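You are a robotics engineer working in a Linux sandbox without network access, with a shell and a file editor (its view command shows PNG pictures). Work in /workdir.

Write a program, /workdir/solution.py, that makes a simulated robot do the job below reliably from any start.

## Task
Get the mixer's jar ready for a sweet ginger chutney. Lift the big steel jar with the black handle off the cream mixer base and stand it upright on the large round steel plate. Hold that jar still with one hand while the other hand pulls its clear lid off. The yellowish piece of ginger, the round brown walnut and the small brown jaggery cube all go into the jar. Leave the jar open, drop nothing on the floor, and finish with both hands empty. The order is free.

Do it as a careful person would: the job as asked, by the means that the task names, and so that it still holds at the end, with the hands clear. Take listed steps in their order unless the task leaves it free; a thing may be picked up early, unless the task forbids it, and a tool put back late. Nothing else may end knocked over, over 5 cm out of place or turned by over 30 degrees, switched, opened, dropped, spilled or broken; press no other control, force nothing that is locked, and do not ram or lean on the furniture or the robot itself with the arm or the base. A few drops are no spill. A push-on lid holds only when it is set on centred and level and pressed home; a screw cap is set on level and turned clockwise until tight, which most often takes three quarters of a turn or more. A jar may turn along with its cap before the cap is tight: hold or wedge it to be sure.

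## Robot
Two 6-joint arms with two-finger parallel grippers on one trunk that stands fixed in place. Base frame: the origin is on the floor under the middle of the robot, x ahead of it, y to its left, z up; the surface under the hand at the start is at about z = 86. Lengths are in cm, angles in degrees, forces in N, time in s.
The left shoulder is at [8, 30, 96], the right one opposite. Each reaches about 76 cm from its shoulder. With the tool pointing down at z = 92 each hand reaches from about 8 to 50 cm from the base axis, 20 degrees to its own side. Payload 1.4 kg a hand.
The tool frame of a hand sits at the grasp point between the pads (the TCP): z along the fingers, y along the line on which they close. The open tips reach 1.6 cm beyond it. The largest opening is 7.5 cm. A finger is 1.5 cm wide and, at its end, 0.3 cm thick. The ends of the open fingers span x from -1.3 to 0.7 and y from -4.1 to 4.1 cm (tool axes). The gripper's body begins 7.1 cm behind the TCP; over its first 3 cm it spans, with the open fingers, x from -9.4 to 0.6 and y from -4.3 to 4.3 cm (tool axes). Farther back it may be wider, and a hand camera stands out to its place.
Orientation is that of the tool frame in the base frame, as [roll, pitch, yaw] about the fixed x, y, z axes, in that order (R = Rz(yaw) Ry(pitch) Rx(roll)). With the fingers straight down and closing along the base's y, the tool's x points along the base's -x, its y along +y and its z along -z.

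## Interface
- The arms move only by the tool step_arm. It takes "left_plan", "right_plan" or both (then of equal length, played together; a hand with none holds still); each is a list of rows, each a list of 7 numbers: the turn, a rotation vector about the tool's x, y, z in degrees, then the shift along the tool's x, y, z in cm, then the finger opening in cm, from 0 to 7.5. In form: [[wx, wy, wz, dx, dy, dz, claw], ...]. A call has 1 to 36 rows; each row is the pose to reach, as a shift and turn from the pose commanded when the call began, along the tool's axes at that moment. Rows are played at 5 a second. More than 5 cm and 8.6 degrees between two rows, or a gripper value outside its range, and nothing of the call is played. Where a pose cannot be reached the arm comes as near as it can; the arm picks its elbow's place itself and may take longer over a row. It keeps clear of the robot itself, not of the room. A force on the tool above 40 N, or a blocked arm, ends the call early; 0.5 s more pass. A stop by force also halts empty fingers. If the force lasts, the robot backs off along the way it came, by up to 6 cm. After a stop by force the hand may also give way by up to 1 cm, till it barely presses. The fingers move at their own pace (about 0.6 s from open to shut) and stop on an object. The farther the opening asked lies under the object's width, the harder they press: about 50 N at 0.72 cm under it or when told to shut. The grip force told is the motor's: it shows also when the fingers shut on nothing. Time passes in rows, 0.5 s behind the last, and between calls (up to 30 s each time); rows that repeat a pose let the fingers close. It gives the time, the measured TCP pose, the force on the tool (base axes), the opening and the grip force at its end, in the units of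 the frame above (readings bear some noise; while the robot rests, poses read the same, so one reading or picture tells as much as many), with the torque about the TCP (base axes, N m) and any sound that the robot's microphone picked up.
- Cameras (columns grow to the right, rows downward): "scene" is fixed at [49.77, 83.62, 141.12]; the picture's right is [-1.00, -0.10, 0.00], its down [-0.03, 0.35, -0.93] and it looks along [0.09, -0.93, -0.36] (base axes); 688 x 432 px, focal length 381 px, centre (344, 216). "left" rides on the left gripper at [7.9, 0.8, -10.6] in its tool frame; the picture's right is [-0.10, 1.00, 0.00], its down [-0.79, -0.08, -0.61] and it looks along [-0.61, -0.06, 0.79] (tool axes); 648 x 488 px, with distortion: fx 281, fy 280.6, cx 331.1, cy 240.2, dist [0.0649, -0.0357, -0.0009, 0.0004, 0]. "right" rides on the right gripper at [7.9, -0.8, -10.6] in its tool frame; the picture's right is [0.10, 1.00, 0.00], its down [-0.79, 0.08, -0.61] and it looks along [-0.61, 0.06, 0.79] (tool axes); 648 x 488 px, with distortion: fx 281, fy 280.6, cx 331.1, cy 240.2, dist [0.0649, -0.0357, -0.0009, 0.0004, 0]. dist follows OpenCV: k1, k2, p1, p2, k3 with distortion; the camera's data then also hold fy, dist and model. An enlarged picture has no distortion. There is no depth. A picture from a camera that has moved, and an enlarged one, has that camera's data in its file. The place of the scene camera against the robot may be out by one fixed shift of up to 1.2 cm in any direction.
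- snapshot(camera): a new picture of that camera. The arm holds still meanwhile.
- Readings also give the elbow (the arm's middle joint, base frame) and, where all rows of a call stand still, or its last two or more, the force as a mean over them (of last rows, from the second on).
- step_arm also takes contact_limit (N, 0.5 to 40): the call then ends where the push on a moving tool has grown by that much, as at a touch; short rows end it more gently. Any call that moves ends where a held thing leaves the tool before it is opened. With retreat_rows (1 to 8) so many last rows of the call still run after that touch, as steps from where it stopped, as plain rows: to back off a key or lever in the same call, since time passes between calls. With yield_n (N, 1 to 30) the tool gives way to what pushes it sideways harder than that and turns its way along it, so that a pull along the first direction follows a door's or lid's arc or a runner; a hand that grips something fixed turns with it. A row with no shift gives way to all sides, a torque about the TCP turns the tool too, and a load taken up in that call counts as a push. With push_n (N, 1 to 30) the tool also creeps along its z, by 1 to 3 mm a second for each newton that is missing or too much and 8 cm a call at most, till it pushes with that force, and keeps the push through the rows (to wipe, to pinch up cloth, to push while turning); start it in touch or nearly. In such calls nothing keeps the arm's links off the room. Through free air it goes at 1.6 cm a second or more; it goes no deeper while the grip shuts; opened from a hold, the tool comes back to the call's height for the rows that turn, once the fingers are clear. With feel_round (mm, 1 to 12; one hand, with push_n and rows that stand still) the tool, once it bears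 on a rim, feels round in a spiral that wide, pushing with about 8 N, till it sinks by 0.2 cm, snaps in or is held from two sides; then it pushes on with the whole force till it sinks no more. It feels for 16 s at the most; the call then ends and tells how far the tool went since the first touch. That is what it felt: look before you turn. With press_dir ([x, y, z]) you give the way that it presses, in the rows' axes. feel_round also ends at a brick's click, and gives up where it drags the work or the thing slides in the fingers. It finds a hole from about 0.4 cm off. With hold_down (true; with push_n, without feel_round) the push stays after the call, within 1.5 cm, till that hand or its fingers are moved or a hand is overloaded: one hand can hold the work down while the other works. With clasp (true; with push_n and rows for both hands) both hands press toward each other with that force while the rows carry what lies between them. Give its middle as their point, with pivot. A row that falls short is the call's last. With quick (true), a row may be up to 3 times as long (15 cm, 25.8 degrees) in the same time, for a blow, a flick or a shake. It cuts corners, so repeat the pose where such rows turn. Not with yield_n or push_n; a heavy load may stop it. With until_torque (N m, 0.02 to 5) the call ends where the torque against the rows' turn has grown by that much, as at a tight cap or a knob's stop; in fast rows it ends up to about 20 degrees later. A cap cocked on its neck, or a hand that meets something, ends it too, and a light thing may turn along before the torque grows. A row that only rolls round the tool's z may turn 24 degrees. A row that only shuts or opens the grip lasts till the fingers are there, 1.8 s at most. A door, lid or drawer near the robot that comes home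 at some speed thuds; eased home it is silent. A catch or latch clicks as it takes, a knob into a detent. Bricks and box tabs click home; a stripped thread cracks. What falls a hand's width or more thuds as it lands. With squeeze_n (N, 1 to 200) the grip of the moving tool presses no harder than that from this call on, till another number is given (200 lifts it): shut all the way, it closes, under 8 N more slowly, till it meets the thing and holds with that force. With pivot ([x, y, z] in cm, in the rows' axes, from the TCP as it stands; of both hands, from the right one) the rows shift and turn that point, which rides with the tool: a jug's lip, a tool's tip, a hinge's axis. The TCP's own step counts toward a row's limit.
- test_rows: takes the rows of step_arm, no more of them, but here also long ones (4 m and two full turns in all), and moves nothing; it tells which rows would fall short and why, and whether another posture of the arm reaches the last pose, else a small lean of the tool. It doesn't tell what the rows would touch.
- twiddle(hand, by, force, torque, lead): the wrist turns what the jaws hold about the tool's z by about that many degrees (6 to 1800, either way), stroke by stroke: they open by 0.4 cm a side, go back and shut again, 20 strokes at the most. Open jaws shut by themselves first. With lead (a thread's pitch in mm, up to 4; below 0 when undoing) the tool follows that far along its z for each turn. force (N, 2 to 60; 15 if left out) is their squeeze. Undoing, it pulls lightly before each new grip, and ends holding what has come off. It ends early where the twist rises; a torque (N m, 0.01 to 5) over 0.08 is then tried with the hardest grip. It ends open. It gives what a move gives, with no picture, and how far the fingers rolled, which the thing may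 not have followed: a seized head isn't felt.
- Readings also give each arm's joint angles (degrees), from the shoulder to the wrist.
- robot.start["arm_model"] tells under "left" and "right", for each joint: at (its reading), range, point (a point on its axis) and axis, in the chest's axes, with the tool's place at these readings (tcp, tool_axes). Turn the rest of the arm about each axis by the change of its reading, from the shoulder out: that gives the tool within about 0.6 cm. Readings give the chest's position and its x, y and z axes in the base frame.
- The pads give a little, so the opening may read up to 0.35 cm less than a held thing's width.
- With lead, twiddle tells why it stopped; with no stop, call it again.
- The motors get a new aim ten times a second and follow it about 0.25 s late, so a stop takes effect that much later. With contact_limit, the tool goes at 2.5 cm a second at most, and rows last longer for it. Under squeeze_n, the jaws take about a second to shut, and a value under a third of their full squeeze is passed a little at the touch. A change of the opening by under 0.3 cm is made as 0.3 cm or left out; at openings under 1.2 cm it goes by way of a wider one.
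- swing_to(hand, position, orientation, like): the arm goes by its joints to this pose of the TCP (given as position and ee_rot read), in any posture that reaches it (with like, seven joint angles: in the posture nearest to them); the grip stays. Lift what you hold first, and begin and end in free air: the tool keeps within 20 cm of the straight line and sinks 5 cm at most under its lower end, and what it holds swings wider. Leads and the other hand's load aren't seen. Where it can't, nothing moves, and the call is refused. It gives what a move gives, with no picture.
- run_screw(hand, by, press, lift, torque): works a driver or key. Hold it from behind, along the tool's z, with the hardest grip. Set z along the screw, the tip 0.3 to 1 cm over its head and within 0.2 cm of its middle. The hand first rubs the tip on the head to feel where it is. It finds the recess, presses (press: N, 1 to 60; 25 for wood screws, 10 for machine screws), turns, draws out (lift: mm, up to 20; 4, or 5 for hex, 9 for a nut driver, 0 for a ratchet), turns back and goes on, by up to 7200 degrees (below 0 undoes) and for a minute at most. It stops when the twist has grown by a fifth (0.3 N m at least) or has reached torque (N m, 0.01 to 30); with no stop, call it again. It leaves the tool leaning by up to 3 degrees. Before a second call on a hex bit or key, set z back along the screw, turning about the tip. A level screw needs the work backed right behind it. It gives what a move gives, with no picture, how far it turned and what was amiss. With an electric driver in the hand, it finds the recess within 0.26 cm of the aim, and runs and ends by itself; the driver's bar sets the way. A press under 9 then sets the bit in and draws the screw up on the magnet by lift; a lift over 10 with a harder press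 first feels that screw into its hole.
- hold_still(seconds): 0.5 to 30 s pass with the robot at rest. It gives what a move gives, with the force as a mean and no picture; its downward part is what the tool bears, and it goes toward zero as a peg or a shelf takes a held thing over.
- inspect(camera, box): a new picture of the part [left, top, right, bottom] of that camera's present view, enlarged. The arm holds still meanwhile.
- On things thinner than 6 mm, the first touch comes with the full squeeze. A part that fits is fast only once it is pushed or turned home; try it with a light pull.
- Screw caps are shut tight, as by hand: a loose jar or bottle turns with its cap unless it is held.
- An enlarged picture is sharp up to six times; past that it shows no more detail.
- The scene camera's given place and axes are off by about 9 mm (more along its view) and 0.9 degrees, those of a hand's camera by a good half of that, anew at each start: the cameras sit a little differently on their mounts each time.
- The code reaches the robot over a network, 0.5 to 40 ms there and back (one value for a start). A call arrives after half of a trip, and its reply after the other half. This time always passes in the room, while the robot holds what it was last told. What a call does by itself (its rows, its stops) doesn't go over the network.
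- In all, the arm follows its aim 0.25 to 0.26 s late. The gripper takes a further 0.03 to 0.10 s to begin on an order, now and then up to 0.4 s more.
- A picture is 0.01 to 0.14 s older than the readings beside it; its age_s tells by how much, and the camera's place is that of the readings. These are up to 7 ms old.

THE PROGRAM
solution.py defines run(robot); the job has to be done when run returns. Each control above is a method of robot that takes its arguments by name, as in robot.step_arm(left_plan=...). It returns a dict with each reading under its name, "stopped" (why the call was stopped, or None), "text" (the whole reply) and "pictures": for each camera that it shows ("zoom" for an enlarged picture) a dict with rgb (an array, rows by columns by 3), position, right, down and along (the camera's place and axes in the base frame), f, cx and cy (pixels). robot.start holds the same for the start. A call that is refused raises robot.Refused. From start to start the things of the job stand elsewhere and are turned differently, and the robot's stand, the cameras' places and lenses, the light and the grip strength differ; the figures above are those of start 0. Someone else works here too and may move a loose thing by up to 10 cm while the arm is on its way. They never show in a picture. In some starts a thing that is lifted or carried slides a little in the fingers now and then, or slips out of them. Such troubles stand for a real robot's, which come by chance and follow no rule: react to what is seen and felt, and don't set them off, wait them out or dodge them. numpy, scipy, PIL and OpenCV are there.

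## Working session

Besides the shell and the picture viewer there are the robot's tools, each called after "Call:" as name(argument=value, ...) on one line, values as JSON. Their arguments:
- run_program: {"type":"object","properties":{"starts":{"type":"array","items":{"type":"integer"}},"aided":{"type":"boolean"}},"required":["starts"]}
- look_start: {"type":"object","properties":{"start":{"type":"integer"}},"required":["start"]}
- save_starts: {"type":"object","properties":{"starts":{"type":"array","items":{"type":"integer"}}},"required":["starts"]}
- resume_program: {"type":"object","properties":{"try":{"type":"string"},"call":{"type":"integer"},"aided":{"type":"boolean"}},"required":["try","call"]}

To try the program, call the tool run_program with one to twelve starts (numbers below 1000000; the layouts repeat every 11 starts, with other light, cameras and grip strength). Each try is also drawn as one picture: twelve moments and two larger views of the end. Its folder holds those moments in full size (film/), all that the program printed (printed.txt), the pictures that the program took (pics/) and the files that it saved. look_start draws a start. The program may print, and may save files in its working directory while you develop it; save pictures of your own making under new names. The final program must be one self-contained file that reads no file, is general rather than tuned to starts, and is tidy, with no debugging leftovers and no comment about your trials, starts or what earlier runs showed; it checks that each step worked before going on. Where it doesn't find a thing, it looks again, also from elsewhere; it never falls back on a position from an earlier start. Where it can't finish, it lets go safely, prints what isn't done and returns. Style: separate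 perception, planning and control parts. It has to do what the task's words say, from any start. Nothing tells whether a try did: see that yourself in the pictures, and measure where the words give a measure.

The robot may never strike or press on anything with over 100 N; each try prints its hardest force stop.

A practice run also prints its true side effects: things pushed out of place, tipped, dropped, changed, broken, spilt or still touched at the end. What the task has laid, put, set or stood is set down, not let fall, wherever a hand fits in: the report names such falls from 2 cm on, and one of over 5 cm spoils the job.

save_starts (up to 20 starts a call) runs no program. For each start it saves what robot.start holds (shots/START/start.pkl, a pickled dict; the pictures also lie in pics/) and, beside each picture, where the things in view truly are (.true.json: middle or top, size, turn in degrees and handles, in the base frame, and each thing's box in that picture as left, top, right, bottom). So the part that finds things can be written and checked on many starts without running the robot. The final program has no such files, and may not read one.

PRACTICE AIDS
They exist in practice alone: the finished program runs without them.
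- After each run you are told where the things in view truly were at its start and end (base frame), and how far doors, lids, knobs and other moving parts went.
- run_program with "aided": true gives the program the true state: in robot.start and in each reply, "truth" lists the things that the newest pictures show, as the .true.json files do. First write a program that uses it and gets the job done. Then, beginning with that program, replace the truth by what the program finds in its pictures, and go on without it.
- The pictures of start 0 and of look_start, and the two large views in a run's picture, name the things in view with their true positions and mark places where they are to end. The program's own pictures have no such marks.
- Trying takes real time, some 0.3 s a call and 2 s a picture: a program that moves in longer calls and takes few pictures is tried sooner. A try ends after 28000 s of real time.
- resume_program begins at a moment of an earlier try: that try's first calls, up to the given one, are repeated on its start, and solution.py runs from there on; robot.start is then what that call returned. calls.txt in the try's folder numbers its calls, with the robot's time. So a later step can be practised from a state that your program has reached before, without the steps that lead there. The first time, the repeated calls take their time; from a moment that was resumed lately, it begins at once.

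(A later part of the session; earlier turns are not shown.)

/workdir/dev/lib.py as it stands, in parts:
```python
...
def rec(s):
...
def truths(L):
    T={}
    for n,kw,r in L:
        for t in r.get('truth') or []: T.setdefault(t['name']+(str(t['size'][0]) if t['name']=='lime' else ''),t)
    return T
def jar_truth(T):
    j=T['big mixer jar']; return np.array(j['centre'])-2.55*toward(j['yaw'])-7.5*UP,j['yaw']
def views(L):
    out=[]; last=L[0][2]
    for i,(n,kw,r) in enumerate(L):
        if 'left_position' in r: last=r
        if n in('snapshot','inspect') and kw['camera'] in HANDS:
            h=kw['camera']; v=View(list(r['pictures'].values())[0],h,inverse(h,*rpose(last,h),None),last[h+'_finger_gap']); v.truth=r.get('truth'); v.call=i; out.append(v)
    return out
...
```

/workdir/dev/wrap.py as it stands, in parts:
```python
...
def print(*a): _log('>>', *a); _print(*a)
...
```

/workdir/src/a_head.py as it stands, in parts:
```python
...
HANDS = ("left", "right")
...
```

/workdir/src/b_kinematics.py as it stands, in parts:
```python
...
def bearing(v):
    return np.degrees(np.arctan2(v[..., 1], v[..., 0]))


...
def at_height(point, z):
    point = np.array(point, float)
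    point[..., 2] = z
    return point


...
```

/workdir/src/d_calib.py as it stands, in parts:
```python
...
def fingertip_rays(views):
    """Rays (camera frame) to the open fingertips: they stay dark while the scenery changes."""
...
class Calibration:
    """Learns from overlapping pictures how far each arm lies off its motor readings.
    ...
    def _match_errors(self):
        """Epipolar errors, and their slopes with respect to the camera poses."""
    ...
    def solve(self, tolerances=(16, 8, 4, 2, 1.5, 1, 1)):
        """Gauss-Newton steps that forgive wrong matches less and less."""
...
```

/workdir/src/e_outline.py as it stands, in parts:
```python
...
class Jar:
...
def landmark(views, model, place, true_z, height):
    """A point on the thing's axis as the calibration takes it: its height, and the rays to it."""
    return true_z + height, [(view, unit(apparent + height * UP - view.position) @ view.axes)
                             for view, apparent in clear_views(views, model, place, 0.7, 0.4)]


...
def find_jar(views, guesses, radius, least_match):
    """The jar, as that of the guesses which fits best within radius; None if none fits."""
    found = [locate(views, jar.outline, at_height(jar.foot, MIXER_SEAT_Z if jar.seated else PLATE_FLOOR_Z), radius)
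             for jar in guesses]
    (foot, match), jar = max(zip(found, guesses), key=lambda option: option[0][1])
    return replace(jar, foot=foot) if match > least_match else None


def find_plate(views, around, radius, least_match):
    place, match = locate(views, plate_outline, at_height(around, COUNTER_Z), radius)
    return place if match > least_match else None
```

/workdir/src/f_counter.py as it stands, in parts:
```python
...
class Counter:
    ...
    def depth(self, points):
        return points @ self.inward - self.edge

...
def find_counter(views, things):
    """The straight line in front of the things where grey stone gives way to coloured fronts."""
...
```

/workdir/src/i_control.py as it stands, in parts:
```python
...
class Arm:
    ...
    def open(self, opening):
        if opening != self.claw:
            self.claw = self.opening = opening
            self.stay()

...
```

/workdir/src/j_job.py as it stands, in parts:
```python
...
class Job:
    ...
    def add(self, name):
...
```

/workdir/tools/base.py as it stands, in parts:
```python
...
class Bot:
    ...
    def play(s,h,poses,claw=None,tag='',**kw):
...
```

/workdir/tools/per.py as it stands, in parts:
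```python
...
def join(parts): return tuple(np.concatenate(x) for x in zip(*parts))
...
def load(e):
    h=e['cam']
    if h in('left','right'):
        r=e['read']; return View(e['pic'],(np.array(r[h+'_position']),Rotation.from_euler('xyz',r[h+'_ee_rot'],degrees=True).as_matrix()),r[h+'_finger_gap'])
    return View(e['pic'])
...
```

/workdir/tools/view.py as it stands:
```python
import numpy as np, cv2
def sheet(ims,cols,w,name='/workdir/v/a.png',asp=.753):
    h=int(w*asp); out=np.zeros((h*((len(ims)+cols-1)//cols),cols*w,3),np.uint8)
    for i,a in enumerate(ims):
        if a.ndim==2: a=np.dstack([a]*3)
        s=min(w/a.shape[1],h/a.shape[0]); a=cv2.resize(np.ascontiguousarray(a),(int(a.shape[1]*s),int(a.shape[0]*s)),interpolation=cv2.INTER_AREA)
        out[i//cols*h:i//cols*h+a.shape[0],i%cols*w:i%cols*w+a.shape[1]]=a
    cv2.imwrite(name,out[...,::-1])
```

Call:
run_program(starts=[11,12,13,15,17,21], aided=true)

```text
start 11: the program ran to its end; ended at 897 s after 382 calls; force stops 0; side effects: none; picture: runs/017_start11/film.png
truly, at the start (base frame, cm): big mixer jar middle [63.9, -25.5, 108.5], turned 116.0 degrees; steel plate middle [57.9, -0.2, 86.8], turned 176.0 degrees; ginger middle [77.3, 14.8, 87.1], turned -114.0 degrees; walnut middle [54.1, 31.6, 87.5], turned 63.0 degrees; jaggery cube middle [67.8, 14.4, 87.1], turned -87.0 degrees; mixer grinder middle [65.2, -27.7, 94.2], turned 116.0 degrees; spice top drawer middle [59.7, -40.9, 66.4], slid to 0.0 (shut 0.0, open 40.0); mixer grinder cord middle [73.7, -28.5, 86.9]; mixer speed knob middle [75.4, -22.7, 91.9], turned to -60.0 degrees (shut -60.0, open 60.0); plate top drawer middle [62.8, 15.0, 63.1], slid to 0.0 (shut 0.0, open 40.0); big mixer jar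 lid middle [65.0, -27.8, 118.0], turned 116.0 degrees; lime middle [77.3, 40.1, 87.8], turned -61.0 degrees; steel tumbler middle [79.9, 27.3, 90.3], turned 176.0 degrees; lime middle [77.2, 45.6, 88.0], turned -49.0 degrees; spice third drawer middle [59.7, -40.9, 49.8], slid to 0.0 (shut 0.0, open 40.0)
truly, at the end (base frame, cm): big mixer jar middle [56.3, -1.0, 95.1], turned 108.0 degrees; steel plate middle [58.0, -0.3, 86.8], turned 176.0 degrees; ginger middle [58.7, 4.0, 87.5], turned 124.0 degrees; walnut middle [51.1, 3.3, 87.7], turned 116.0 degrees; jaggery cube middle [78.4, -14.6, 87.0], turned 45.0 degrees; big mixer jar lid middle [55.7, -5.1, 104.0], turned 108.0 degrees; mixer grinder middle [65.2, -27.7, 94.2], turned 116.0 degrees
truly, parts that move: spice top drawer slides from 0 (shut) to 400 (open) mm: 0 at the start, 0 to 0 on the way, 0 at the end; mixer speed knob turns from -60 (shut) to 60 (open) degrees: -60 at the start, -60 to -60 on the way, -60 at the end; plate top drawer slides from 0 (shut) to 400 (open) mm: 0 at the start, 0 to 0 on the way, 0 at the end; spice third drawer slides from 0 (shut) to 400 (open) mm: 0 at the start, 0 to 0 on the way, 0 at the end; puri press lid turns from 0 (shut) to 105 (open) degrees: 105 at the start, 105 to 105 on the way, 105 at the end; lime press plunger slides from 0 (shut) to 78 (open) mm: -0 at the start, -0 to -0 on the way, -0 at the end
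Setback in trying to put the jaggery cube into the jar: the left hand doesn't hold the jaggery cube.
Setback in trying to check the result: the jar isn't to be seen standing upright.
Setback in trying to check the result: the jar isn't to be seen standing upright.
Not done: check the result.

start 12: the program ran to its end; ended at 479 s after 216 calls; force stops 1, the hardest at 40 N; side effects: ginger on the floor; picture: runs/017_start12/film.png
truly, at the start (base frame, cm): big mixer jar middle [66.8, -16.5, 108.5], turned 119.0 degrees; steel plate middle [59.4, 8.4, 86.8], turned 179.0 degrees; ginger middle [56.3, 38.7, 87.1], turned 136.0 degrees; walnut middle [58.2, 30.4, 87.5], turned -26.0 degrees; jaggery cube middle [65.3, 25.1, 87.1], turned -128.0 degrees; mixer grinder middle [68.2, -18.6, 94.2], turned 119.0 degrees; spice top drawer middle [63.5, -32.2, 66.4], slid to 0.0 (shut 0.0, open 40.0); plate top drawer middle [63.4, 23.8, 63.1], slid to 0.0 (shut 0.0, open 40.0); mixer grinder cord middle [76.8, -19.0, 86.9]; steel tumbler middle [79.7, 37.1, 90.3], turned 179.0 degrees; lime middle [76.4, 49.7, 87.8], turned -58.0 degrees; big mixer jar lid middle [68.0, -18.7, 118.0], turned 119.0 degrees; mixer speed knob middle [78.1, -13.1, 91.9], turned to -60.0 degrees (shut -60.0, open 60.0); lime middle [76.0, 55.2, 88.0], turned -46.0 degrees
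truly, at the end (base frame, cm): big mixer jar middle [61.5, 6.1, 93.9], turned 150.0 degrees; steel plate middle [59.4, 8.4, 86.8], turned 179.0 degrees; jaggery cube middle [61.4, 12.4, 87.4], turned 66.0 degrees; big mixer jar lid middle [63.7, 4.9, 103.4], turned 150.0 degrees; mixer grinder middle [68.2, -18.6, 94.2], turned 119.0 degrees
truly, parts that move: spice top drawer slides from 0 (shut) to 400 (open) mm: 0 at the start, 0 to 0 on the way, 0 at the end; plate top drawer slides from 0 (shut) to 400 (open) mm: 0 at the start, 0 to 0 on the way, 0 at the end; mixer speed knob turns from -60 (shut) to 60 (open) degrees: -60 at the start, -60 to -60 on the way, -60 at the end; puri press lid turns from 0 (shut) to 105 (open) degrees: 105 at the start, 105 to 105 on the way, 105 at the end; lime press plunger slides from 0 (shut) to 78 (open) mm: -0 at the start, -0 to -0 on the way, -0 at the end
Setback in trying to put the jaggery cube into the jar: the left hand doesn't hold the jaggery cube.
Setback in trying to put the jaggery cube into the jar: the left arm was stopped: stopped in row 2 (left hand): the force on the tool passed its limit at 40 N (the readings are from after the stop); the commanded pose is now the measured one.
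Trouble in clearing the left hand: the left arm was stopped: stopped in row 18 (left hand): the arm was blocked; the commanded pose is now the measured one.
Setback in trying to stand the jar on the plate: the jar isn't where it was.
Not done: stand the jar on the plate; put the jaggery cube into the jar.

start 13: the program ran to its end; ended at 590 s after 253 calls; force stops 1, the hardest at 44 N; side effects: none; picture: runs/017_start13/film.png
truly, at the start (base frame, cm): big mixer jar middle [67.2, -10.6, 108.5], turned 125.0 degrees; steel plate middle [57.4, 13.4, 86.8], turned -175.0 degrees; ginger middle [62.5, 50.3, 87.1], turned 170.0 degrees; walnut middle [48.5, 48.3, 87.5], turned -96.0 degrees; jaggery cube middle [47.9, 39.2, 87.1], turned -59.0 degrees; plate top drawer middle [59.9, 29.2, 63.1], slid to 0.0 (shut 0.0, open 40.0); spice top drawer middle [65.5, -26.5, 66.4], slid to 0.0 (shut 0.0, open 40.0); mixer grinder middle [68.8, -12.6, 94.2], turned 125.0 degrees; steel tumbler middle [74.8, 44.0, 90.3], turned -175.0 degrees; lime middle [70.3, 56.2, 87.8], turned -52.0 degrees; mixer grinder cord middle [77.4, -12.1, 86.9]; lime middle [69.3, 61.6, 88.0], turned -40.0 degrees; big mixer jar lid middle [68.7, -12.7, 118.0], turned 125.0 degrees
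truly, at the end (base frame, cm): big mixer jar middle [63.1, 13.6, 93.9], turned 88.0 degrees; steel plate middle [57.4, 13.4, 86.8], turned -175.0 degrees; ginger middle [47.9, 9.9, 87.6], turned 119.0 degrees; walnut middle [60.7, 22.3, 87.8], turned -119.0 degrees; jaggery cube middle [60.6, 0.5, 87.0], turned -36.0 degrees; big mixer jar lid middle [63.0, 11.1, 103.4], turned 88.0 degrees
truly, parts that move: plate top drawer slides from 0 (shut) to 400 (open) mm: 0 at the start, 0 to 0 on the way, 0 at the end; spice top drawer slides from 0 (shut) to 400 (open) mm: 0 at the start, 0 to 0 on the way, 0 at the end; mixer speed knob turns from -60 (shut) to 60 (open) degrees: -60 at the start, -60 to -60 on the way, -60 at the end; cutlery top drawer slides from 0 (shut) to 400 (open) mm: 0 at the start, 0 to 0 on the way, 0 at the end; puri press lid turns from 0 (shut) to 105 (open) degrees: 105 at the start, 105 to 105 on the way, 105 at the end; lime press plunger slides from 0 (shut) to 78 (open) mm: -0 at the start, -0 to -0 on the way, -0 at the end
Setback in trying to put the ginger into the jar: the left arm was stopped: stopped in row 2 (left hand): the force on the tool passed its limit at 44 N (the readings are from after the stop); the commanded pose is now the measured one.
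Setback in trying to put the ginger into the jar: found no way to reach the ginger.
Not done: put the ginger into the jar.

start 15: the program ran to its end; ended at 407 s after 173 calls; force stops 0; side effects: walnut on the floor; picture: runs/017_start15/film.png
truly, at the start (base frame, cm): big mixer jar middle [67.4, -30.6, 108.5], turned 113.0 degrees; steel plate middle [75.2, -5.1, 86.8], turned 79.0 degrees; ginger middle [76.1, 17.8, 87.1], turned 85.0 degrees; walnut middle [59.0, 3.2, 87.5], turned 92.0 degrees; jaggery cube middle [66.3, 23.1, 87.1], turned -154.0 degrees; mixer grinder middle [68.6, -32.9, 94.2], turned 113.0 degrees; spice top drawer middle [62.4, -45.8, 66.4], slid to 0.0 (shut 0.0, open 40.0); mixer grinder cord middle [77.1, -34.2, 86.9]; mixer speed knob middle [79.1, -28.4, 91.9], turned to -60.0 degrees (shut -60.0, open 60.0); big mixer jar lid middle [68.4, -33.0, 118.0], turned 113.0 degrees; plate top drawer middle [68.4, 9.8, 63.1], slid to 0.0 (shut 0.0, open 40.0); lime middle [84.1, 34.1, 87.8], turned -64.0 degrees
truly, at the end (base frame, cm): big mixer jar middle [73.0, -4.7, 93.9], turned 157.0 degrees; steel plate middle [75.2, -5.1, 86.8], turned 79.0 degrees; ginger middle [67.7, 19.8, 87.1], turned 84.0 degrees; jaggery cube middle [53.8, 13.1, 87.0], turned 91.0 degrees; mixer grinder middle [68.6, -32.9, 94.2], turned 113.0 degrees
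truly, parts that move: spice top drawer slides from 0 (shut) to 400 (open) mm: 0 at the start, 0 to 0 on the way, 0 at the end; mixer speed knob turns from -60 (shut) to 60 (open) degrees: -60 at the start, -60 to -60 on the way, -60 at the end; plate top drawer slides from 0 (shut) to 400 (open) mm: 0 at the start, 0 to 0 on the way, 0 at the end; puri press lid turns from 0 (shut) to 105 (open) degrees: 105 at the start, 105 to 105 on the way, 105 at the end; lime press plunger slides from 0 (shut) to 78 (open) mm: -0 at the start, -0 to -0 on the way, -0 at the end
Setback in trying to put the ginger into the jar: found no way to grip the ginger.
Setback in trying to put the ginger into the jar: the ginger isn't where it was.
Not done: put the ginger into the jar.

start 17: the program ran to its end; ended at 761 s after 342 calls; force stops 0; side effects: none; picture: runs/017_start17/film.png
truly, at the start (base frame, cm): big mixer jar middle [56.2, 40.5, 108.5], turned 171.0 degrees; steel plate middle [32.1, 50.3, 86.8], turned -129.0 degrees; ginger middle [9.3, 78.4, 87.1], turned 172.0 degrees; walnut middle [14.2, 53.0, 87.5], turned 172.0 degrees; jaggery cube middle [23.7, 65.2, 87.1], turned 114.0 degrees; mixer grinder middle [58.8, 40.3, 94.2], turned 171.0 degrees; mixer grinder cord middle [64.4, 46.8, 86.9]; mixer speed knob middle [60.6, 51.5, 91.9], turned to -60.0 degrees (shut -60.0, open 60.0); spice top drawer middle [66.4, 28.2, 66.4], slid to 0.0 (shut 0.0, open 40.0); big mixer jar lid middle [58.7, 40.1, 118.0], turned 171.0 degrees; mixer grinder plug middle [69.7, 63.4, 88.1], turned -126.0 degrees; plate top drawer middle [22.6, 63.0, 63.1], slid to 0.0 (shut 0.0, open 40.0)
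truly, at the end (base frame, cm): big mixer jar middle [28.0, 45.1, 93.9], turned -131.0 degrees; steel plate middle [32.1, 50.3, 86.8], turned -129.0 degrees; ginger middle [9.3, 78.4, 87.1], turned 172.0 degrees; walnut middle [14.2, 53.0, 87.5], turned 172.0 degrees; jaggery cube middle [22.0, 64.4, 87.1], turned 129.0 degrees; big mixer jar lid middle [29.6, 47.0, 103.4], turned -131.0 degrees; mixer grinder middle [58.8, 40.3, 94.2], turned 171.0 degrees; mixer speed knob middle [60.6, 51.5, 91.9], turned to -60.0 degrees (shut -60.0, open 60.0)
truly, parts that move: mixer speed knob turns from -60 (shut) to 60 (open) degrees: -60 at the start, -60 to -60 on the way, -60 at the end; spice top drawer slides from 0 (shut) to 400 (open) mm: 0 at the start, 0 to 0 on the way, 0 at the end; plate top drawer slides from 0 (shut) to 400 (open) mm: 0 at the start, 0 to 0 on the way, 0 at the end; puri press lid turns from 0 (shut) to 105 (open) degrees: 105 at the start, 105 to 105 on the way, 105 at the end; lime press plunger slides from 0 (shut) to 78 (open) mm: -0 at the start, -0 to -0 on the way, -0 at the end
Setback in trying to pull the lid off: the jar isn't to be seen standing upright.
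Setback in trying to put the walnut into the jar: the walnut isn't where it was.
Setback in trying to put the walnut into the jar: the walnut isn't where it was.
Setback in trying to put the ginger into the jar: the ginger isn't to be seen.
Setback in trying to put the ginger into the jar: the ginger isn't to be seen.
Setback in trying to put the jaggery cube into the jar: the left hand doesn't hold the jaggery cube.
Setback in trying to put the jaggery cube into the jar: the left hand doesn't hold the jaggery cube.
Not done: put the walnut into the jar; put the jaggery cube into the jar; put the ginger into the jar.

start 21: the program ran to its end; ended at 327 s after 145 calls; force stops 0; side effects: none; picture: runs/017_start21/film.png
truly, at the start (base frame, cm): big mixer jar middle [75.0, -18.0, 108.5], turned -9.0 degrees; steel plate middle [62.6, 9.3, 86.8], turned -179.0 degrees; ginger middle [60.9, 30.5, 87.1], turned -8.0 degrees; walnut middle [57.7, 37.2, 87.5], turned -62.0 degrees; jaggery cube middle [68.1, 28.4, 87.1], turned -86.0 degrees; mixer grinder middle [72.4, -17.3, 94.2], turned 121.0 degrees; spice top drawer middle [68.2, -31.0, 66.4], slid to 0.0 (shut 0.0, open 40.0); plate top drawer middle [66.1, 24.9, 63.1], slid to 0.0 (shut 0.0, open 40.0); mixer grinder cord middle [81.0, -17.4, 86.9]; steel tumbler middle [81.9, 38.8, 90.3], turned -179.0 degrees; lime middle [78.1, 51.2, 87.8], turned -56.0 degrees
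truly, at the end (base frame, cm): big mixer jar middle [72.5, -20.1, 108.5], turned -78.0 degrees; steel plate middle [62.6, 9.3, 86.8], turned -179.0 degrees; ginger middle [60.9, 30.5, 87.1], turned -8.0 degrees; walnut middle [57.7, 37.2, 87.5], turned -62.0 degrees; jaggery cube middle [68.1, 28.4, 87.1], turned -86.0 degrees; big mixer jar lid middle [72.0, -17.6, 118.0], turned -78.0 degrees
truly, parts that move: spice top drawer slides from 0 (shut) to 400 (open) mm: 0 at the start, 0 to 0 on the way, 0 at the end; plate top drawer slides from 0 (shut) to 400 (open) mm: 0 at the start, 0 to 0 on the way, 0 at the end; mixer speed knob turns from -60 (shut) to 60 (open) degrees: -60 at the start, -60 to -60 on the way, -60 at the end
Setback in trying to stand the jar on the plate: the jar isn't where it was.
Setback in trying to stand the jar on the plate: the jar isn't where it was.
Not done: stand the jar on the plate; pull the lid off; put the walnut into the jar; put the ginger into the jar; put the jaggery cube into the jar.
```

```bash
cd /workdir; for s in 11 13; do echo == $s; grep -v "loc plate\|^ 34     loc" runs/017_start$s/trace.txt | cut -c1-150 | head -44; done
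```

```text
== 11
 34   map n16 g[75.8 15.4] f1 t0.4 w[53.1 32.5] f2 t1.1 j[66.7 15.6] f2 t0.7 clutter 3107 611
 34 MOVE_JAR [] cpu 30
 44     loc lidded n4 [ 65.1 -26.6 101.2] m 0.42
 44   jar [ 65.1 -26.6 101.2] 117 lid 1 true [ 65.  -27.8 101. ] 116.0 tilt 0
 50   plate [56.8  0.8 86.2] True true [57.9, -0.2, 86.8] 176.0
 52     loc lidded n1 [ 65.4 -26.2 101.1] m 0.57
 52   jar [ 65.4 -26.2 101.1] 117 lid 1 true [ 65.  -27.8 101. ] 116.0 tilt 0
 55   in r [ 61.3 -16.7 108.9] hd 7 p 18 err [-0.1  0.1 -0. ] trim [0. 0. 0. 0. 0. 0.] c 1.6
 56     gap handle 1.41 z 109.0 lift 0.0
 58     gap handle 1.41 z 113.8 lift 4.7
 62   plate [56.5  1.2 86.5] True true [57.9, -0.2, 86.8] 176.0
 62     gap handle 1.41 z 99.4 lift 4.7
 64   let_go r [48.6  7.  94.4] err [-0.1  0.   0.1]
 68 OPEN_JAR [] cpu 41
 91   map n10 g[76.  15.6] f2 t0.3 w[53.  32.5] f5 t1.1 j[67.  15.6] f1 t0.5 clutter 3042 415
101     loc lidded n4 [56.5  0.7 86.6] m 0.46
101     loc open n4 [56.4  0.7 86.5] m 0.48
101   jar [56.4  0.7 86.5] 147 lid 0 true [57.2 -0.5 86.4] 145.0 tilt 0
101 ADD ['walnut'] cpu 51
103   piece True [53.  32.5 87.3] 179 f5 true [54.1, 31.6, 87.5] 63.0
105   piece True [53.5 32.6 87.3] 175 f1 true [54.1, 31.6, 87.5] 63.0
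107   in l [53.5 32.6 87.7] hd 3 p 52 err [-0.   0.   0.2] trim [0. 0. 0. 0. 0. 0.] c 0.0
108     gap walnut 2.88 z 87.9 lift 0.0
109     gap walnut 2.88 z 95.2 lift 0.0
113     loc open n1 [56.7  1.  86.3] m 0.48
114   in l [56.4  0.7 99.5] hd -30 p 50 err [ 0.9 -0.7  5.9] trim [0. 0. 0. 0. 0. 0.] c 13.8
114     gap walnut 2.88 z 105.4 lift 0.0
114   let_go l [ 57.4  -0.  105.4] err [ 0.9 -0.7  5.9]
115   !! ['heard: thud']
116 ADD ['jaggery cube'] cpu 55
119   piece True [66.9 15.7 87.3] 156 f2 true [67.8, 14.4, 87.1] -87.0
121   piece True [68.  14.6 87.3] 118 f3 true [67.8, 14.4, 87.1] -87.0
124   in l [68.  14.6 87.7] hd -4 p 46 err [0.1 0.  1.2] trim [ 0.   0.   0.7 -0.3 -0.8 -0.2] c 2.1
125     gap jaggery cube 0.0 z 87.8 lift 0.0
125 >> Setback in trying to put the jaggery cube into the jar: the left hand doesn't hold the jaggery cube.
125 CLEAR_HANDS [] cpu 57
125   let_go l [68.1 14.8 87.8] err [0.2 0.1 0.2]
128   let_go r [ 30.3 -30.2 115.6] err [ 0.1 -0.2 -0.6]
129 ADD ['jaggery cube'] cpu 57
131   piece True [66.2 14.7 87.3] 162 f1 true [66.9, 13.7, 87.1] -100.0
133   piece True [66.1 14.7 87.3] 172 f3 true [66.9, 13.7, 87.1] -100.0
135   in l [66.1 14.7 87.7] hd 6 p 52 err [0.1 0.1 1.3] trim [ 0.   0.   0.7 -0.3 -0.8 -0.2] c 3.8
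136     gap jaggery cube 2.3 z 88.2 lift 0.0
137     gap jaggery cube 2.3 z 94.7 lift 0.0
== 13
 34   map n16 g[62.4 50.3] f3 t0.5 w[48.8 49.1] f2 t0.6 j[48.  39.5] f2 t0.5 clutter 3243 626
 34 MOVE_JAR [] cpu 33
 42     loc lidded n4 [ 68.9 -13.  100.7] m 0.56
 42   jar [ 68.9 -13.  100.7] 124 lid 1 true [ 68.7 -12.7 101. ] 125.0 tilt 0
 48   plate [57.  13.4 86.3] True true [57.4, 13.4, 86.8] -175.0
 50     loc lidded n1 [ 68.9 -13.4 100.9] m 0.56
 50   jar [ 68.9 -13.4 100.9] 124 lid 1 true [ 68.7 -12.7 101. ] 125.0 tilt 0
 53   in r [ 63.7  -4.4 108.8] hd 14 p 18 err [-0.1 -0.1  0.2] trim [0. 0. 0. 0. 0. 0.] c 1.6
 54     gap handle 1.4 z 108.9 lift 0.0
 56     gap handle 1.4 z 113.6 lift 4.7
 60   plate [56.6 13.3 86.6] True true [57.4, 13.4, 86.8] -175.0
 60     gap handle 1.4 z 99.7 lift 4.7
 62   let_go r [48.3 18.2 94.5] err [ 0.3 -0.2  0.1]
 66 OPEN_JAR [] cpu 44
 89   map n10 g[62.1 50.7] f7 t0.5 w[48.4 49. ] f6 t0.5 j[47.7 39.7] f12 t1.2 clutter 3369 430
 99     loc lidded n4 [56.2 14.1 86.6] m 0.44
 99     loc open n4 [56.2 14.1 86.5] m 0.46
 99   jar [56.2 14.1 86.5] 154 lid 0 true [56.8 13.7 86.4] 155.0 tilt 0
 99 ADD ['jaggery cube'] cpu 54
101   piece True [47.4 39.8 87.3] -165 f4 true [47.9, 39.2, 87.1] -59.0
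103   piece True [47.5 39.8 87.3] -169 f3 true [47.9, 39.2, 87.1] -59.0
105   in l [47.5 39.8 87.7] hd 13 p 52 err [-0.  -0.1  0.1] trim [0. 0. 0. 0. 0. 0.] c 0.0
106     gap jaggery cube 2.21 z 87.8 lift 0.0
107     gap jaggery cube 2.21 z 95.3 lift 0.0
111     loc open n1 [56.2 14.1 86.6] m 0.42
113   in l [58.2 14.5 96.5] hd 12 p 55 err [ 2.3 -1.   8.3] trim [ 0.1  0.1 -0.3  0.2  0.2 -0.1] c 11.6
113     gap jaggery cube 2.18 z 104.8 lift 0.0
113   let_go l [ 60.5  13.5 104.8] err [ 2.3 -1.   8.3]
115 ADD ['walnut'] cpu 57
118   piece True [48.1 48.9 87.3] -159 f7 true [48.5, 48.3, 87.5] -96.0
120   piece True [48.8 49.4 87.3] -158 f4 true [48.5, 48.3, 87.5] -96.0
123   in l [48.8 49.4 87.7] hd 24 p 52 err [0.1 0.1 0.3] trim [ 0.1  0.1  0.1  0.1 -0.1  0.3] c 0.0
124     gap walnut 2.86 z 87.9 lift 0.0
125     gap walnut 2.86 z 95.2 lift 0.0
129     loc open n1 [63.2 14.2 86.4] m 0.36
134     loc open n2 [63.1 14.1 86.4] m 0.34
134     gap walnut 2.86 z 105.9 lift 0.0
138     loc open n1 [63.5 14.6 86.1] m 0.44
140   in l [64.5 12.6 99.4] hd -46 p 40 err [ 1.6 -0.7  6.8] trim [ 0.  -0.2 -0.2 -0.2  0.2 -0.2] c 14.1
140     gap walnut 2.86 z 106.2 lift 0.0
140   let_go l [ 66.1  11.9 106.2] err [ 1.6 -0.7  6.8]
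141   !! ['heard: thud']
142 MOVE_JAR [] cpu 63
153     loc open n4 [62.3 14.1 86.3] m 0.41
```

```bash
cd /workdir; for s in 21 17; do echo == $s; grep -v "loc plate\|^ 34     loc" runs/017_start$s/trace.txt | cut -c1-150 | head -52; done
```

```text
== 21
 34   map n16 g[62.8 28.8] f3 t0.6 w[59.6 35.6] f2 t0.6 j[69.5 26.4] f2 t0.6 clutter 1394 347
 34 MOVE_JAR [] cpu 31
 43     loc lidded n4 [ 72.9 -19.7 100.9] m 0.47
 43   jar [ 72.9 -19.7 100.9] -8 lid 1 true [ 72.5 -17.6 101. ] -9.0 tilt 0
 43 TWIST_JAR [np.float64(-90.0)] cpu 34
 45     loc lidded n1 [ 72.9 -19.6 101.5] m 0.41
 45   jar [ 72.9 -19.6 101.5] -8 lid 1 true [ 72.5 -17.6 101. ] -9.0 tilt 0
 48   in r [ 72.9 -19.6 119.6] hd 16 p 5 err [-0.1 -0.   0.3] trim [0. 0. 0. 0. 0. 0.] c 1.6
 49     gap knob 3.4 z 119.6 lift 0.0
 50   let_go r [ 72.9 -19.3 119.5] err [ 0.   0.3 -0. ]
 63     loc lidded n4 [ 72.9 -19.4 101.2] m 0.39
 63   jar [ 72.9 -19.4 101.2] -25 lid 1 true [ 72.2 -17.1 101. ] -22.0 tilt 0
 63 TWIST_JAR [np.float64(-75.0)] cpu 39
 65     loc lidded n1 [ 72.7 -19.1 101.7] m 0.42
 65   jar [ 72.7 -19.1 101.7] -25 lid 1 true [ 72.2 -17.1 101. ] -22.0 tilt 0
 70   in r [ 72.7 -19.1 119.8] hd 16 p 5 err [-0.2 -0.   0.6] trim [-0.1 -0.1  0.2 -0.3 -0.2  0.1] c 2.0
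 71     gap knob 3.13 z 120.3 lift 0.0
 72   let_go r [ 72.5 -19.3 120.3] err [-0.2 -0.2  0.5]
 85     loc lidded n4 [ 72.9 -19.5 101.1] m 0.35
 85   jar [ 72.9 -19.5 101.1] -37 lid 1 true [ 72.2 -17.  101. ] -35.0 tilt 0
 85 TWIST_JAR [np.float64(-75.0)] cpu 44
 87     loc lidded n1 [ 72.7 -19.2 101.8] m 0.41
 87   jar [ 72.7 -19.2 101.8] -37 lid 1 true [ 72.2 -17.  101. ] -35.0 tilt 0
 91   in r [ 72.7 -19.2 119.8] hd 15 p 5 err [-0.2 -0.1  1.1] trim [-0.1  0.   0.8  0.  -1.2  0.1] c 2.3
 92     gap knob 2.86 z 120.8 lift 0.0
 93   let_go r [ 72.6 -19.5 120.8] err [-0.1 -0.3  1. ]
106     loc lidded n4 [ 72.8 -19.5 100.6] m 0.36
106   jar [ 72.8 -19.5 100.6] -51 lid 1 true [ 72.  -17.1 101. ] -47.0 tilt 0
106 TWIST_JAR [np.float64(-60.0)] cpu 49
108     loc lidded n1 [ 72.4 -19.6 101. ] m 0.31
108   jar [ 72.4 -19.6 101. ] -51 lid 1 true [ 72.  -17.1 101. ] -47.0 tilt 0
111   in r [ 72.4 -19.6 119. ] hd 24 p 5 err [-0.2  0.   1.1] trim [-0.1  0.   0.8  0.  -1.2  0.1] c 0.4
112     gap knob 3.33 z 119.9 lift 0.0
113   let_go r [ 72.3 -20.4 119.9] err [-0.1 -0.7  0.9]
126     loc lidded n4 [ 72.4 -20.5 101.6] m 0.41
126   jar [ 72.4 -20.5 101.6] -80 lid 1 true [ 72.  -17.6 101. ] -78.0 tilt 0
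126 TWIST_JAR [np.float64(-30.0)] cpu 53
128     loc lidded n1 [ 73.8 -19.  101. ] m 0.26
128 >> Setback in trying to stand the jar on the plate: the jar isn't where it was.
128 CLEAR_HANDS [] cpu 54
128   let_go l [ 30.1  30.2 116.3] err [-0.1  0.2  0.2]
129   let_go r [ 66.6 -22.9 123.4] err [-0.3 -0.   0.8]
130 MOVE_JAR [] cpu 54
139     loc lidded n4 [ 72.8 -19.9 101.8] m 0.42
139   jar [ 72.8 -19.9 101.8] -80 lid 1 true [ 72.  -17.6 101. ] -78.0 tilt 0
139 TWIST_JAR [np.float64(-30.0)] cpu 58
141     loc lidded n1 [ 75.  -18.2 101.3] m 0.25
141 >> Setback in trying to stand the jar on the plate: the jar isn't where it was.
141 CLEAR_HANDS [] cpu 58
141   let_go l [ 30.1  30.2 116.3] err [-0.1  0.2  0.2]
142   let_go r [ 66.8 -21.5 123.6] err [-0.3  0.   0.8]
143 CLEAR_HANDS [] cpu 58
== 17
 34   map n16 j[20.1 69.8] f14 t0.0 clutter 4045 2335
 34 MOVE_JAR [] cpu 30
 44     loc lidded n4 [ 56.   41.4 101.7] m 0.38
 44   jar [ 56.   41.4 101.7] 173 lid 1 true [ 58.7  40.1 101. ] 171.0 tilt 0
 60   plate [29.9 50.8 87.1] True true [32.1, 50.3, 86.8] -129.0
 62     loc lidded n1 [ 57.5  41.  101.4] m 0.58
 62   jar [ 57.5  41.  101.4] 171 lid 1 true [ 58.7  40.1 101. ] 171.0 tilt 0
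 65   in l [ 47.4  43.3 109.3] hd 61 p 18 err [ 0.   0.1 -0. ] trim [0. 0. 0. 0. 0. 0.] c 1.6
 66     gap handle 1.43 z 109.2 lift 0.0
 68     gap handle 1.43 z 113.7 lift 4.7
 72   plate [30.9 51.7 86.2] True true [32.1, 50.3, 86.8] -129.0
 72     gap handle 1.43 z 98.6 lift 4.7
 73   let_go l [20.  55.7 95. ] err [0.2 0.2 0.9]
 77 OPEN_JAR [] cpu 43
 93   map n7 g[ 7.6 80.1] f13 t0.7 j[22.5 66.8] f3 t0.7 clutter 5210 992
103     loc lidded n4 [27.6 48.6 86.5] m 0.30
103     loc open n4 [27.5 48.5 86.6] m 0.30
103   jar [27.6 48.6 86.5] 141 lid 1 true [29.2 48.3 86.4] 140.0 tilt 0
103 TWIST_JAR [np.float64(90.0)] cpu 51
105     loc lidded n1 [29.  48.2 86.9] m 0.33
105   jar [29.  48.2 86.9] 139 lid 1 true [29.2 48.3 86.4] 140.0 tilt 0
108   in l [ 29.   48.2 105.6] hd -7 p 35 err [0.2 0.  0.4] trim [0. 0. 0. 0. 0. 0.] c 0.0
109     gap knob 2.64 z 106.3 lift 0.0
110   let_go l [ 28.5  48.8 106.2] err [-0.5  0.6  0.6]
124     loc lidded n4 [28.2 47.5 86.5] m 0.29
156     loc lidded n16 [ 11.1  -1.4 101. ] m 0.23
156     loc lidded n16 [28.2 47.4 86.4] m 0.28
156 >> Setback in trying to pull the lid off: the jar isn't to be seen standing upright.
156 CLEAR_HANDS [] cpu 67
156   let_go l [ 30.3  30.  116. ] err [ 0.1  0.  -0.2]
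157   let_go r [ 30.1 -30.  116.2] err [-0.1 -0.   0. ]
158 OPEN_JAR [] cpu 68
173   map n7 g[ 7.7 79.9] f12 t0.7 w[12.6 54.2] f6 t0.8 j[22.7 66.3] f2 t0.6 clutter 5182 942
183     loc lidded n4 [28.2 47.4 86.5] m 0.28
183     loc open n4 [28.2 47.3 87.3] m 0.39
183   jar [28.2 47.3 87.3] -131 lid 0 true [29.7 47.  86.4] -131.0 tilt 0
183 ADD ['walnut'] cpu 77
185   piece True [13.1 54.3 87.3] -103 f6 true [14.2, 53.0, 87.5] 172.0
187   piece False [13.1 54.3 87.3] -103 f6 true [14.2, 53.0, 87.5] 172.0
187 >> Setback in trying to put the walnut into the jar: the walnut isn't where it was.
187 CLEAR_HANDS [] cpu 79
187   let_go l [11.5 53.  95.8] err [-0.1  0.1 -0. ]
188   let_go r [ 30.2 -30.  116.2] err [-0.   0.   0.1]
189 ADD ['walnut'] cpu 79
191   piece True [13.2 54.3 87.3] -101 f8 true [14.2, 53.0, 87.5] 172.0
193   piece False [13.2 54.3 87.3] -101 f8 true [14.2, 53.0, 87.5] 172.0
193 >> Setback in trying to put the walnut into the jar: the walnut isn't where it was.
193 CLEAR_HANDS [] cpu 81
193   let_go l [11.7 52.9 95.9] err [ 0.  -0.   0.2]
194   let_go r [ 30.2 -29.9 116.2] err [-0.   0.1  0. ]
195 ADD ['ginger'] cpu 81
197   piece False [14.6 54.7 87.3] -134 f5 true [9.3, 78.4, 87.1] 172.0
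```

```bash
cd /workdir/dev; head -8 ../runs/017_start17/trace.txt; cat > t17.py <<'E'
from lib import *
import lib
for run in sys.argv[1:]:
    L=rec(int(run) if run.isdigit() else run); V=views(L)[:16]; T=truths(L); C=Calibration()
    for v in V: C.add(v)
    for h in HANDS:
        X=[v for v in V if v.hand==h]; r=fingertip_rays(X); print(h,r is not None,end=' ')
        if r is not None: C.fingertips[h]=(X[0].mount,r)
    C.solve(); c,yaw=jar_truth(T); pl=at_height(T['steel plate']['centre'],86); j=find_jar(V,[Jar(c)],5,0); p=find_plate(V,pl,5,0)
    print(run,len(C.matches),sum(V[m[0][0]].hand!=V[m[1][0]].hand for m in C.matches),j.foot-c,p-pl)
    for _ in range(2):
        C.landmarks=[landmark(V,j.outline,j.foot,101,9),landmark(V,plate_outline,p,86,1.6)]; C.solve((8,4,2,1,1)); j,p=find_jar(V,[j],3,0),find_plate(V,p,3,0); print('  ',[''.join(v.hand[0] for v,_ in l[1]) for l in C.landmarks],j.foot-c,p-pl)
    print(np.round(C.arms,2)); Cn=find_counter(V,[j.foot,p]); print(bearing(Cn.inward),Cn.depth(j.foot))
E
python t17.py 17 017_start17
```

```text
 34     loc lidded n16 [ 56.3  40.4 101.7] m 0.41
 34     loc plate n16 [29.4 51.7 86.5] m 0.38
 34     loc lidded n16 [ 56.   40.6 101.3] m 0.42
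 34     loc plate n16 [28.8 50.8 86.5] m 0.43
 34     loc lidded n16 [ 56.1  40.5 101.6] m 0.41
 34     loc plate n16 [29.6 51.8 86.3] m 0.38
 34   map n16 j[20.1 69.8] f14 t0.0 clutter 4045 2335
 34 MOVE_JAR [] cpu 30
left False right True 17 49 11 [-0.9  0.9  0.2] [-1.   0.7  0.4]
   ['llr', 'rr'] [-0.5  0.5  0. ] [-0.9  0.5  0.3]
   ['llr', 'rr'] [-0.5  0.6  0. ] [-0.9  0.6  0.4]
[[-0.2  0.4  0.4  2.1  1.2  0.8  0.   0.   0.   0.3  0.5  0.5 -0.5  0.5  0.5  0.1 -0.  -0.1]
 [ 0.2  0.1  0.5  1.9  1.2  1.4  0.   0.   0.   0.5  0.6  0.6  0.6 -0.2 -0.4  0.6 -0.  -0.4]]
49.5 21.298309135328246Traceback (most recent call last):
  File "/workdir/dev/t17.py", line 4, in <module>
    L=rec(int(run) if run.isdigit() else run); V=views(L)[:16]; T=truths(L); C=Calibration()
  File "/workdir/dev/lib.py", line 13, in rec
    L=pickle.load(open(f'/workdir/runs/{s}/rec.pkl','rb')); F=sorted((f for f in glob.glob(f'/workdir/runs/{s}/pics/*.png') if '/000_' not in f),key=lambda f:int(f.split('/')[-1].split('_')[0]))
                  ~~~~^^^^^^^^^^^^^^^^^^^^^^^^^^^^^^^^^^^
FileNotFoundError: [Errno 2] No such file or directory: '/workdir/runs/017_start17/rec.pkl'
```

```bash
cd /workdir; ls -la runs/017_start*/ | grep -v "^d\|total\|^$\|solution\|printed\|calls"; du -sh runs/017_*; tail -5 dev/wrap.py; grep -n "rgb" dev/wrap.py
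```

```text
runs/017_start11/:
-rw-r--r--  1 agent agent 1565607 Jan  1  1970 film.png
-rw-r--r--  1 agent agent    6888 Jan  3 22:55 trace.txt
runs/017_start12/:
-rw-r--r--  1 agent agent 1635606 Jan  1  1970 film.png
-rw-r--r--  1 agent agent    9380 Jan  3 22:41 trace.txt
runs/017_start13/:
-rw-r--r--  1 agent agent 1486318 Jan  1  1970 film.png
-rw-r--r--  1 agent agent    7022 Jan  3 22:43 trace.txt
runs/017_start15/:
-rw-r--r--  1 agent agent 1544822 Jan  1  1970 film.png
-rw-r--r--  1 agent agent    4057 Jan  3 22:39 trace.txt
runs/017_start17/:
-rw-r--r--  1 agent agent 1534322 Jan  1  1970 film.png
-rw-r--r--  1 agent agent    5627 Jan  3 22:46 trace.txt
runs/017_start21/:
-rw-r--r--  1 agent agent 1561959 Jan  1  1970 film.png
-rw-r--r--  1 agent agent    3563 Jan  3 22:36 trace.txt
59M	runs/017_start11
32M	runs/017_start12
38M	runs/017_start13
28M	runs/017_start15
57M	runs/017_start17
26M	runs/017_start21
    rec = _REC[0] = _Rec(robot)
    try: _run(rec)
    finally:
        open('trace.txt', 'w').write('\n'.join(_lines) + '\n')
        if not getattr(robot, 'replay', 0): _pickle.dump(rec.log, open('rec.pkl', 'wb'))
13:        r = dict(r); r['pictures'] = {k: {**p, 'rgb': None} for k, p in (r.get('pictures') or {}).items()}; return r
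```

```bash
cd /workdir/dev; sed -i "s/if not getattr(robot, 'replay', 0): _pickle/_pickle/" wrap.py; python - <<'E'
from lib import *
import json
for s in (11,12,13,15,17,21):
    L0=rec(s); M={v.hand:v.mount for v in views(L0)}; L=[('start',{},{'pictures':{},'truth':list(truths(L0).values())})]
    for f in sorted(glob.glob(f'../runs/017_start{s}/pics/*.json'))[3:]:
        p=json.load(open(f)); h=f.split('_')[-1][:-5]; A=Rotation.from_matrix(np.transpose([p['right'],p['down'],p['along']])).as_matrix(); R=A@M[h][1].T; t=p['position']-R@M[h][0]
        r={'left_position':0,h+'_position':t,h+'_ee_rot':Rotation.from_matrix(R).as_euler('xyz',degrees=True),h+'_finger_gap':7.5,'pictures':{h:p}}; L.append(('snapshot',{'camera':h},r))
    calls=[int(l.split()[0]) for l in open(f'../runs/017_start{s}/calls.txt') if 'snapshot' in l]; O=[L[0]]+[('x',{},{'pictures':{}})]*calls[-1]
    for c,l in zip(calls,L[1:]): O[c]=l
    pickle.dump(O,open(f'../runs/017_start{s}/rec.pkl','wb'))
V=views(rec('017_start17')); sheet([v.rgb[::-1,::-1] for v in V[:16]],4,380)
E
python t17.py 017_start17
```

```text
left False right True 017_start17 48 11 [-2.6  0.4  0.5] [-2.9  1.3  0.4]
   ['r', 'rr'] [-2.5  0.5  0.3] [-2.9  1.2  0.3]
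   ['r', 'rr'] [-2.7  0.5  0.4] [-2.9  1.   0.4]
[[ 0.6 -0.1  0.6  2.5  1.4 -0.   0.   0.   0.   0.5  0.5  0.5 -0.1 -0.7  0.2 -0.1 -0.2  0.2]
 [ 0.8 -0.2 -0.4  3.   1.4  0.4  0.   0.1  0.   0.5  0.6  0.5  0.6 -0.2 -0.3  0.2  0.2 -0.1]]
51.0 20.573927229681566
```

View /workdir/v/a.png

```text
The path /workdir/v/a.png does not exist. Please provide a valid path.
```

```bash
cd /workdir/dev; cat > t18.py <<'E'
from lib import *
np.set_printoptions(precision=2)
Cs=[]
for run in (17,'017_start17'):
    L=rec(run); V=views(L)[:16]; T=truths(L); C=Calibration()
    for v in V: C.add(v)
    for h in HANDS:
        X=[v for v in V if v.hand==h]; r=fingertip_rays(X)
        if r is not None: C.fingertips[h]=(X[0].mount,r)
    C.solve(); e=C._match_errors()[0]; i=0; o=[]
    for m in C.matches: n=len(m[0]); o.append(f'{m[0][0]}-{m[1][0]}:{n}:{np.median(abs(e[i:i+n])):.1f}'); i+=n
    print(' '.join(o)); print(C.arms); print(C.play[:8].T)
sheet([v.rgb[::-1,::-1] for v in V[:16]],4,380)
E
python t18.py
```

```text
0-1:28:0.4 0-2:45:0.3 1-2:13:0.4 4-5:19:0.4 0-5:35:0.5 3-5:16:0.4 0-6:35:0.3 5-6:27:0.4 2-6:13:2.3 5-7:42:0.3 4-7:34:0.2 6-7:20:0.4 0-7:34:0.5 6-8:31:0.2 0-8:17:0.5 8-9:43:0.4 6-9:13:0.4 5-9:40:0.5 7-9:31:0.4 8-10:45:0.4 9-10:14:0.6 6-10:15:0.4 0-10:12:0.9 9-11:19:0.4 8-11:31:0.5 6-11:27:0.3 10-11:22:0.4 5-11:17:0.4 7-11:13:1.1 8-12:27:0.5 10-12:17:0.8 11-12:16:0.5 9-12:13:0.5 12-13:22:0.4 8-13:30:0.3 11-13:14:1.5 9-13:19:0.5 8-14:15:0.3 13-14:13:0.7 12-14:21:0.5 10-14:16:0.8 11-14:31:0.4 5-14:12:0.5 13-15:60:0.4 12-15:27:0.6 14-15:12:0.9 8-15:33:0.5 10-15:13:0.4 9-15:14:0.6
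[[-0.1   0.61  0.13  2.27  1.26  0.67  0.    0.03  0.01  0.28  0.48  0.5  -0.48  0.5   0.41  0.07 -0.06 -0.1 ]
 [ 0.78 -0.02  0.41  2.07  1.25  1.49  0.    0.04  0.03  0.48  0.57  0.54  0.66 -0.17 -0.5   0.61 -0.02 -0.36]]
[[ 0.03  0.    0.03  0.   -0.01 -0.02 -0.01 -0.04]
 [ 0.11 -0.07 -0.04 -0.04  0.01 -0.01  0.04  0.01]
 [-0.02  0.01 -0.05 -0.04  0.    0.04  0.04  0.01]
 [-0.06 -0.   -0.13 -0.25  0.06  0.2   0.12  0.09]
 [ 0.08 -0.14 -0.11 -0.11 -0.07  0.13  0.1   0.13]
 [-0.04 -0.   -0.21 -0.15 -0.03  0.1   0.21  0.12]]
0-1:16:0.5 0-2:12:0.6 3-4:24:0.3 2-4:18:0.6 0-4:13:0.8 4-5:27:0.6 2-5:17:0.6 4-6:48:0.3 3-6:38:0.2 5-6:25:0.3 5-7:31:0.3 1-7:52:0.3 2-7:13:0.8 0-7:19:0.7 4-7:43:0.5 6-7:37:0.4 5-8:18:0.4 4-8:46:0.5 6-8:33:0.5 5-9:12:0.5 8-10:39:0.4 5-10:30:0.2 9-10:27:0.4 4-10:21:0.2 9-11:28:0.3 10-11:17:0.5 8-11:14:0.5 11-12:15:0.4 9-12:12:1.0 10-12:20:1.0 2-13:13:0.5 11-13:16:0.3 9-13:17:0.3 10-13:22:0.3 4-13:12:0.6 12-14:51:0.4 11-14:27:0.4 8-14:14:0.2 13-15:16:0.3 9-15:44:0.4 11-15:18:0.5 10-15:41:0.3 8-15:40:0.3 12-15:24:0.4 14-15:27:0.3 5-15:32:0.1 7-15:24:0.5 6-15:15:0.8
[[ 0.48 -0.14  0.47  2.62  1.37  0.02  0.    0.04  0.04  0.44  0.51  0.53 -0.21 -0.73  0.21 -0.16 -0.21  0.18]
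 [ 0.72 -0.33 -0.43  3.27  1.46  0.36  0.    0.03  0.01  0.47  0.57  0.51  0.56 -0.26 -0.32  0.16  0.18 -0.15]]
[[ 0.03 -0.01  0.06 -0.01 -0.03 -0.    0.01 -0.05]
 [ 0.01 -0.03  0.01 -0.02 -0.04  0.02  0.05 -0.01]
 [-0.01 -0.04  0.   -0.01  0.03  0.03  0.01 -0.01]
 [ 0.21 -0.12 -0.07 -0.04 -0.    0.1  -0.02 -0.01]
 [-0.09 -0.04  0.33 -0.08  0.02 -0.04  0.   -0.08]
 [-0.34 -0.02  0.11 -0.03  0.    0.06  0.18  0.05]]
```

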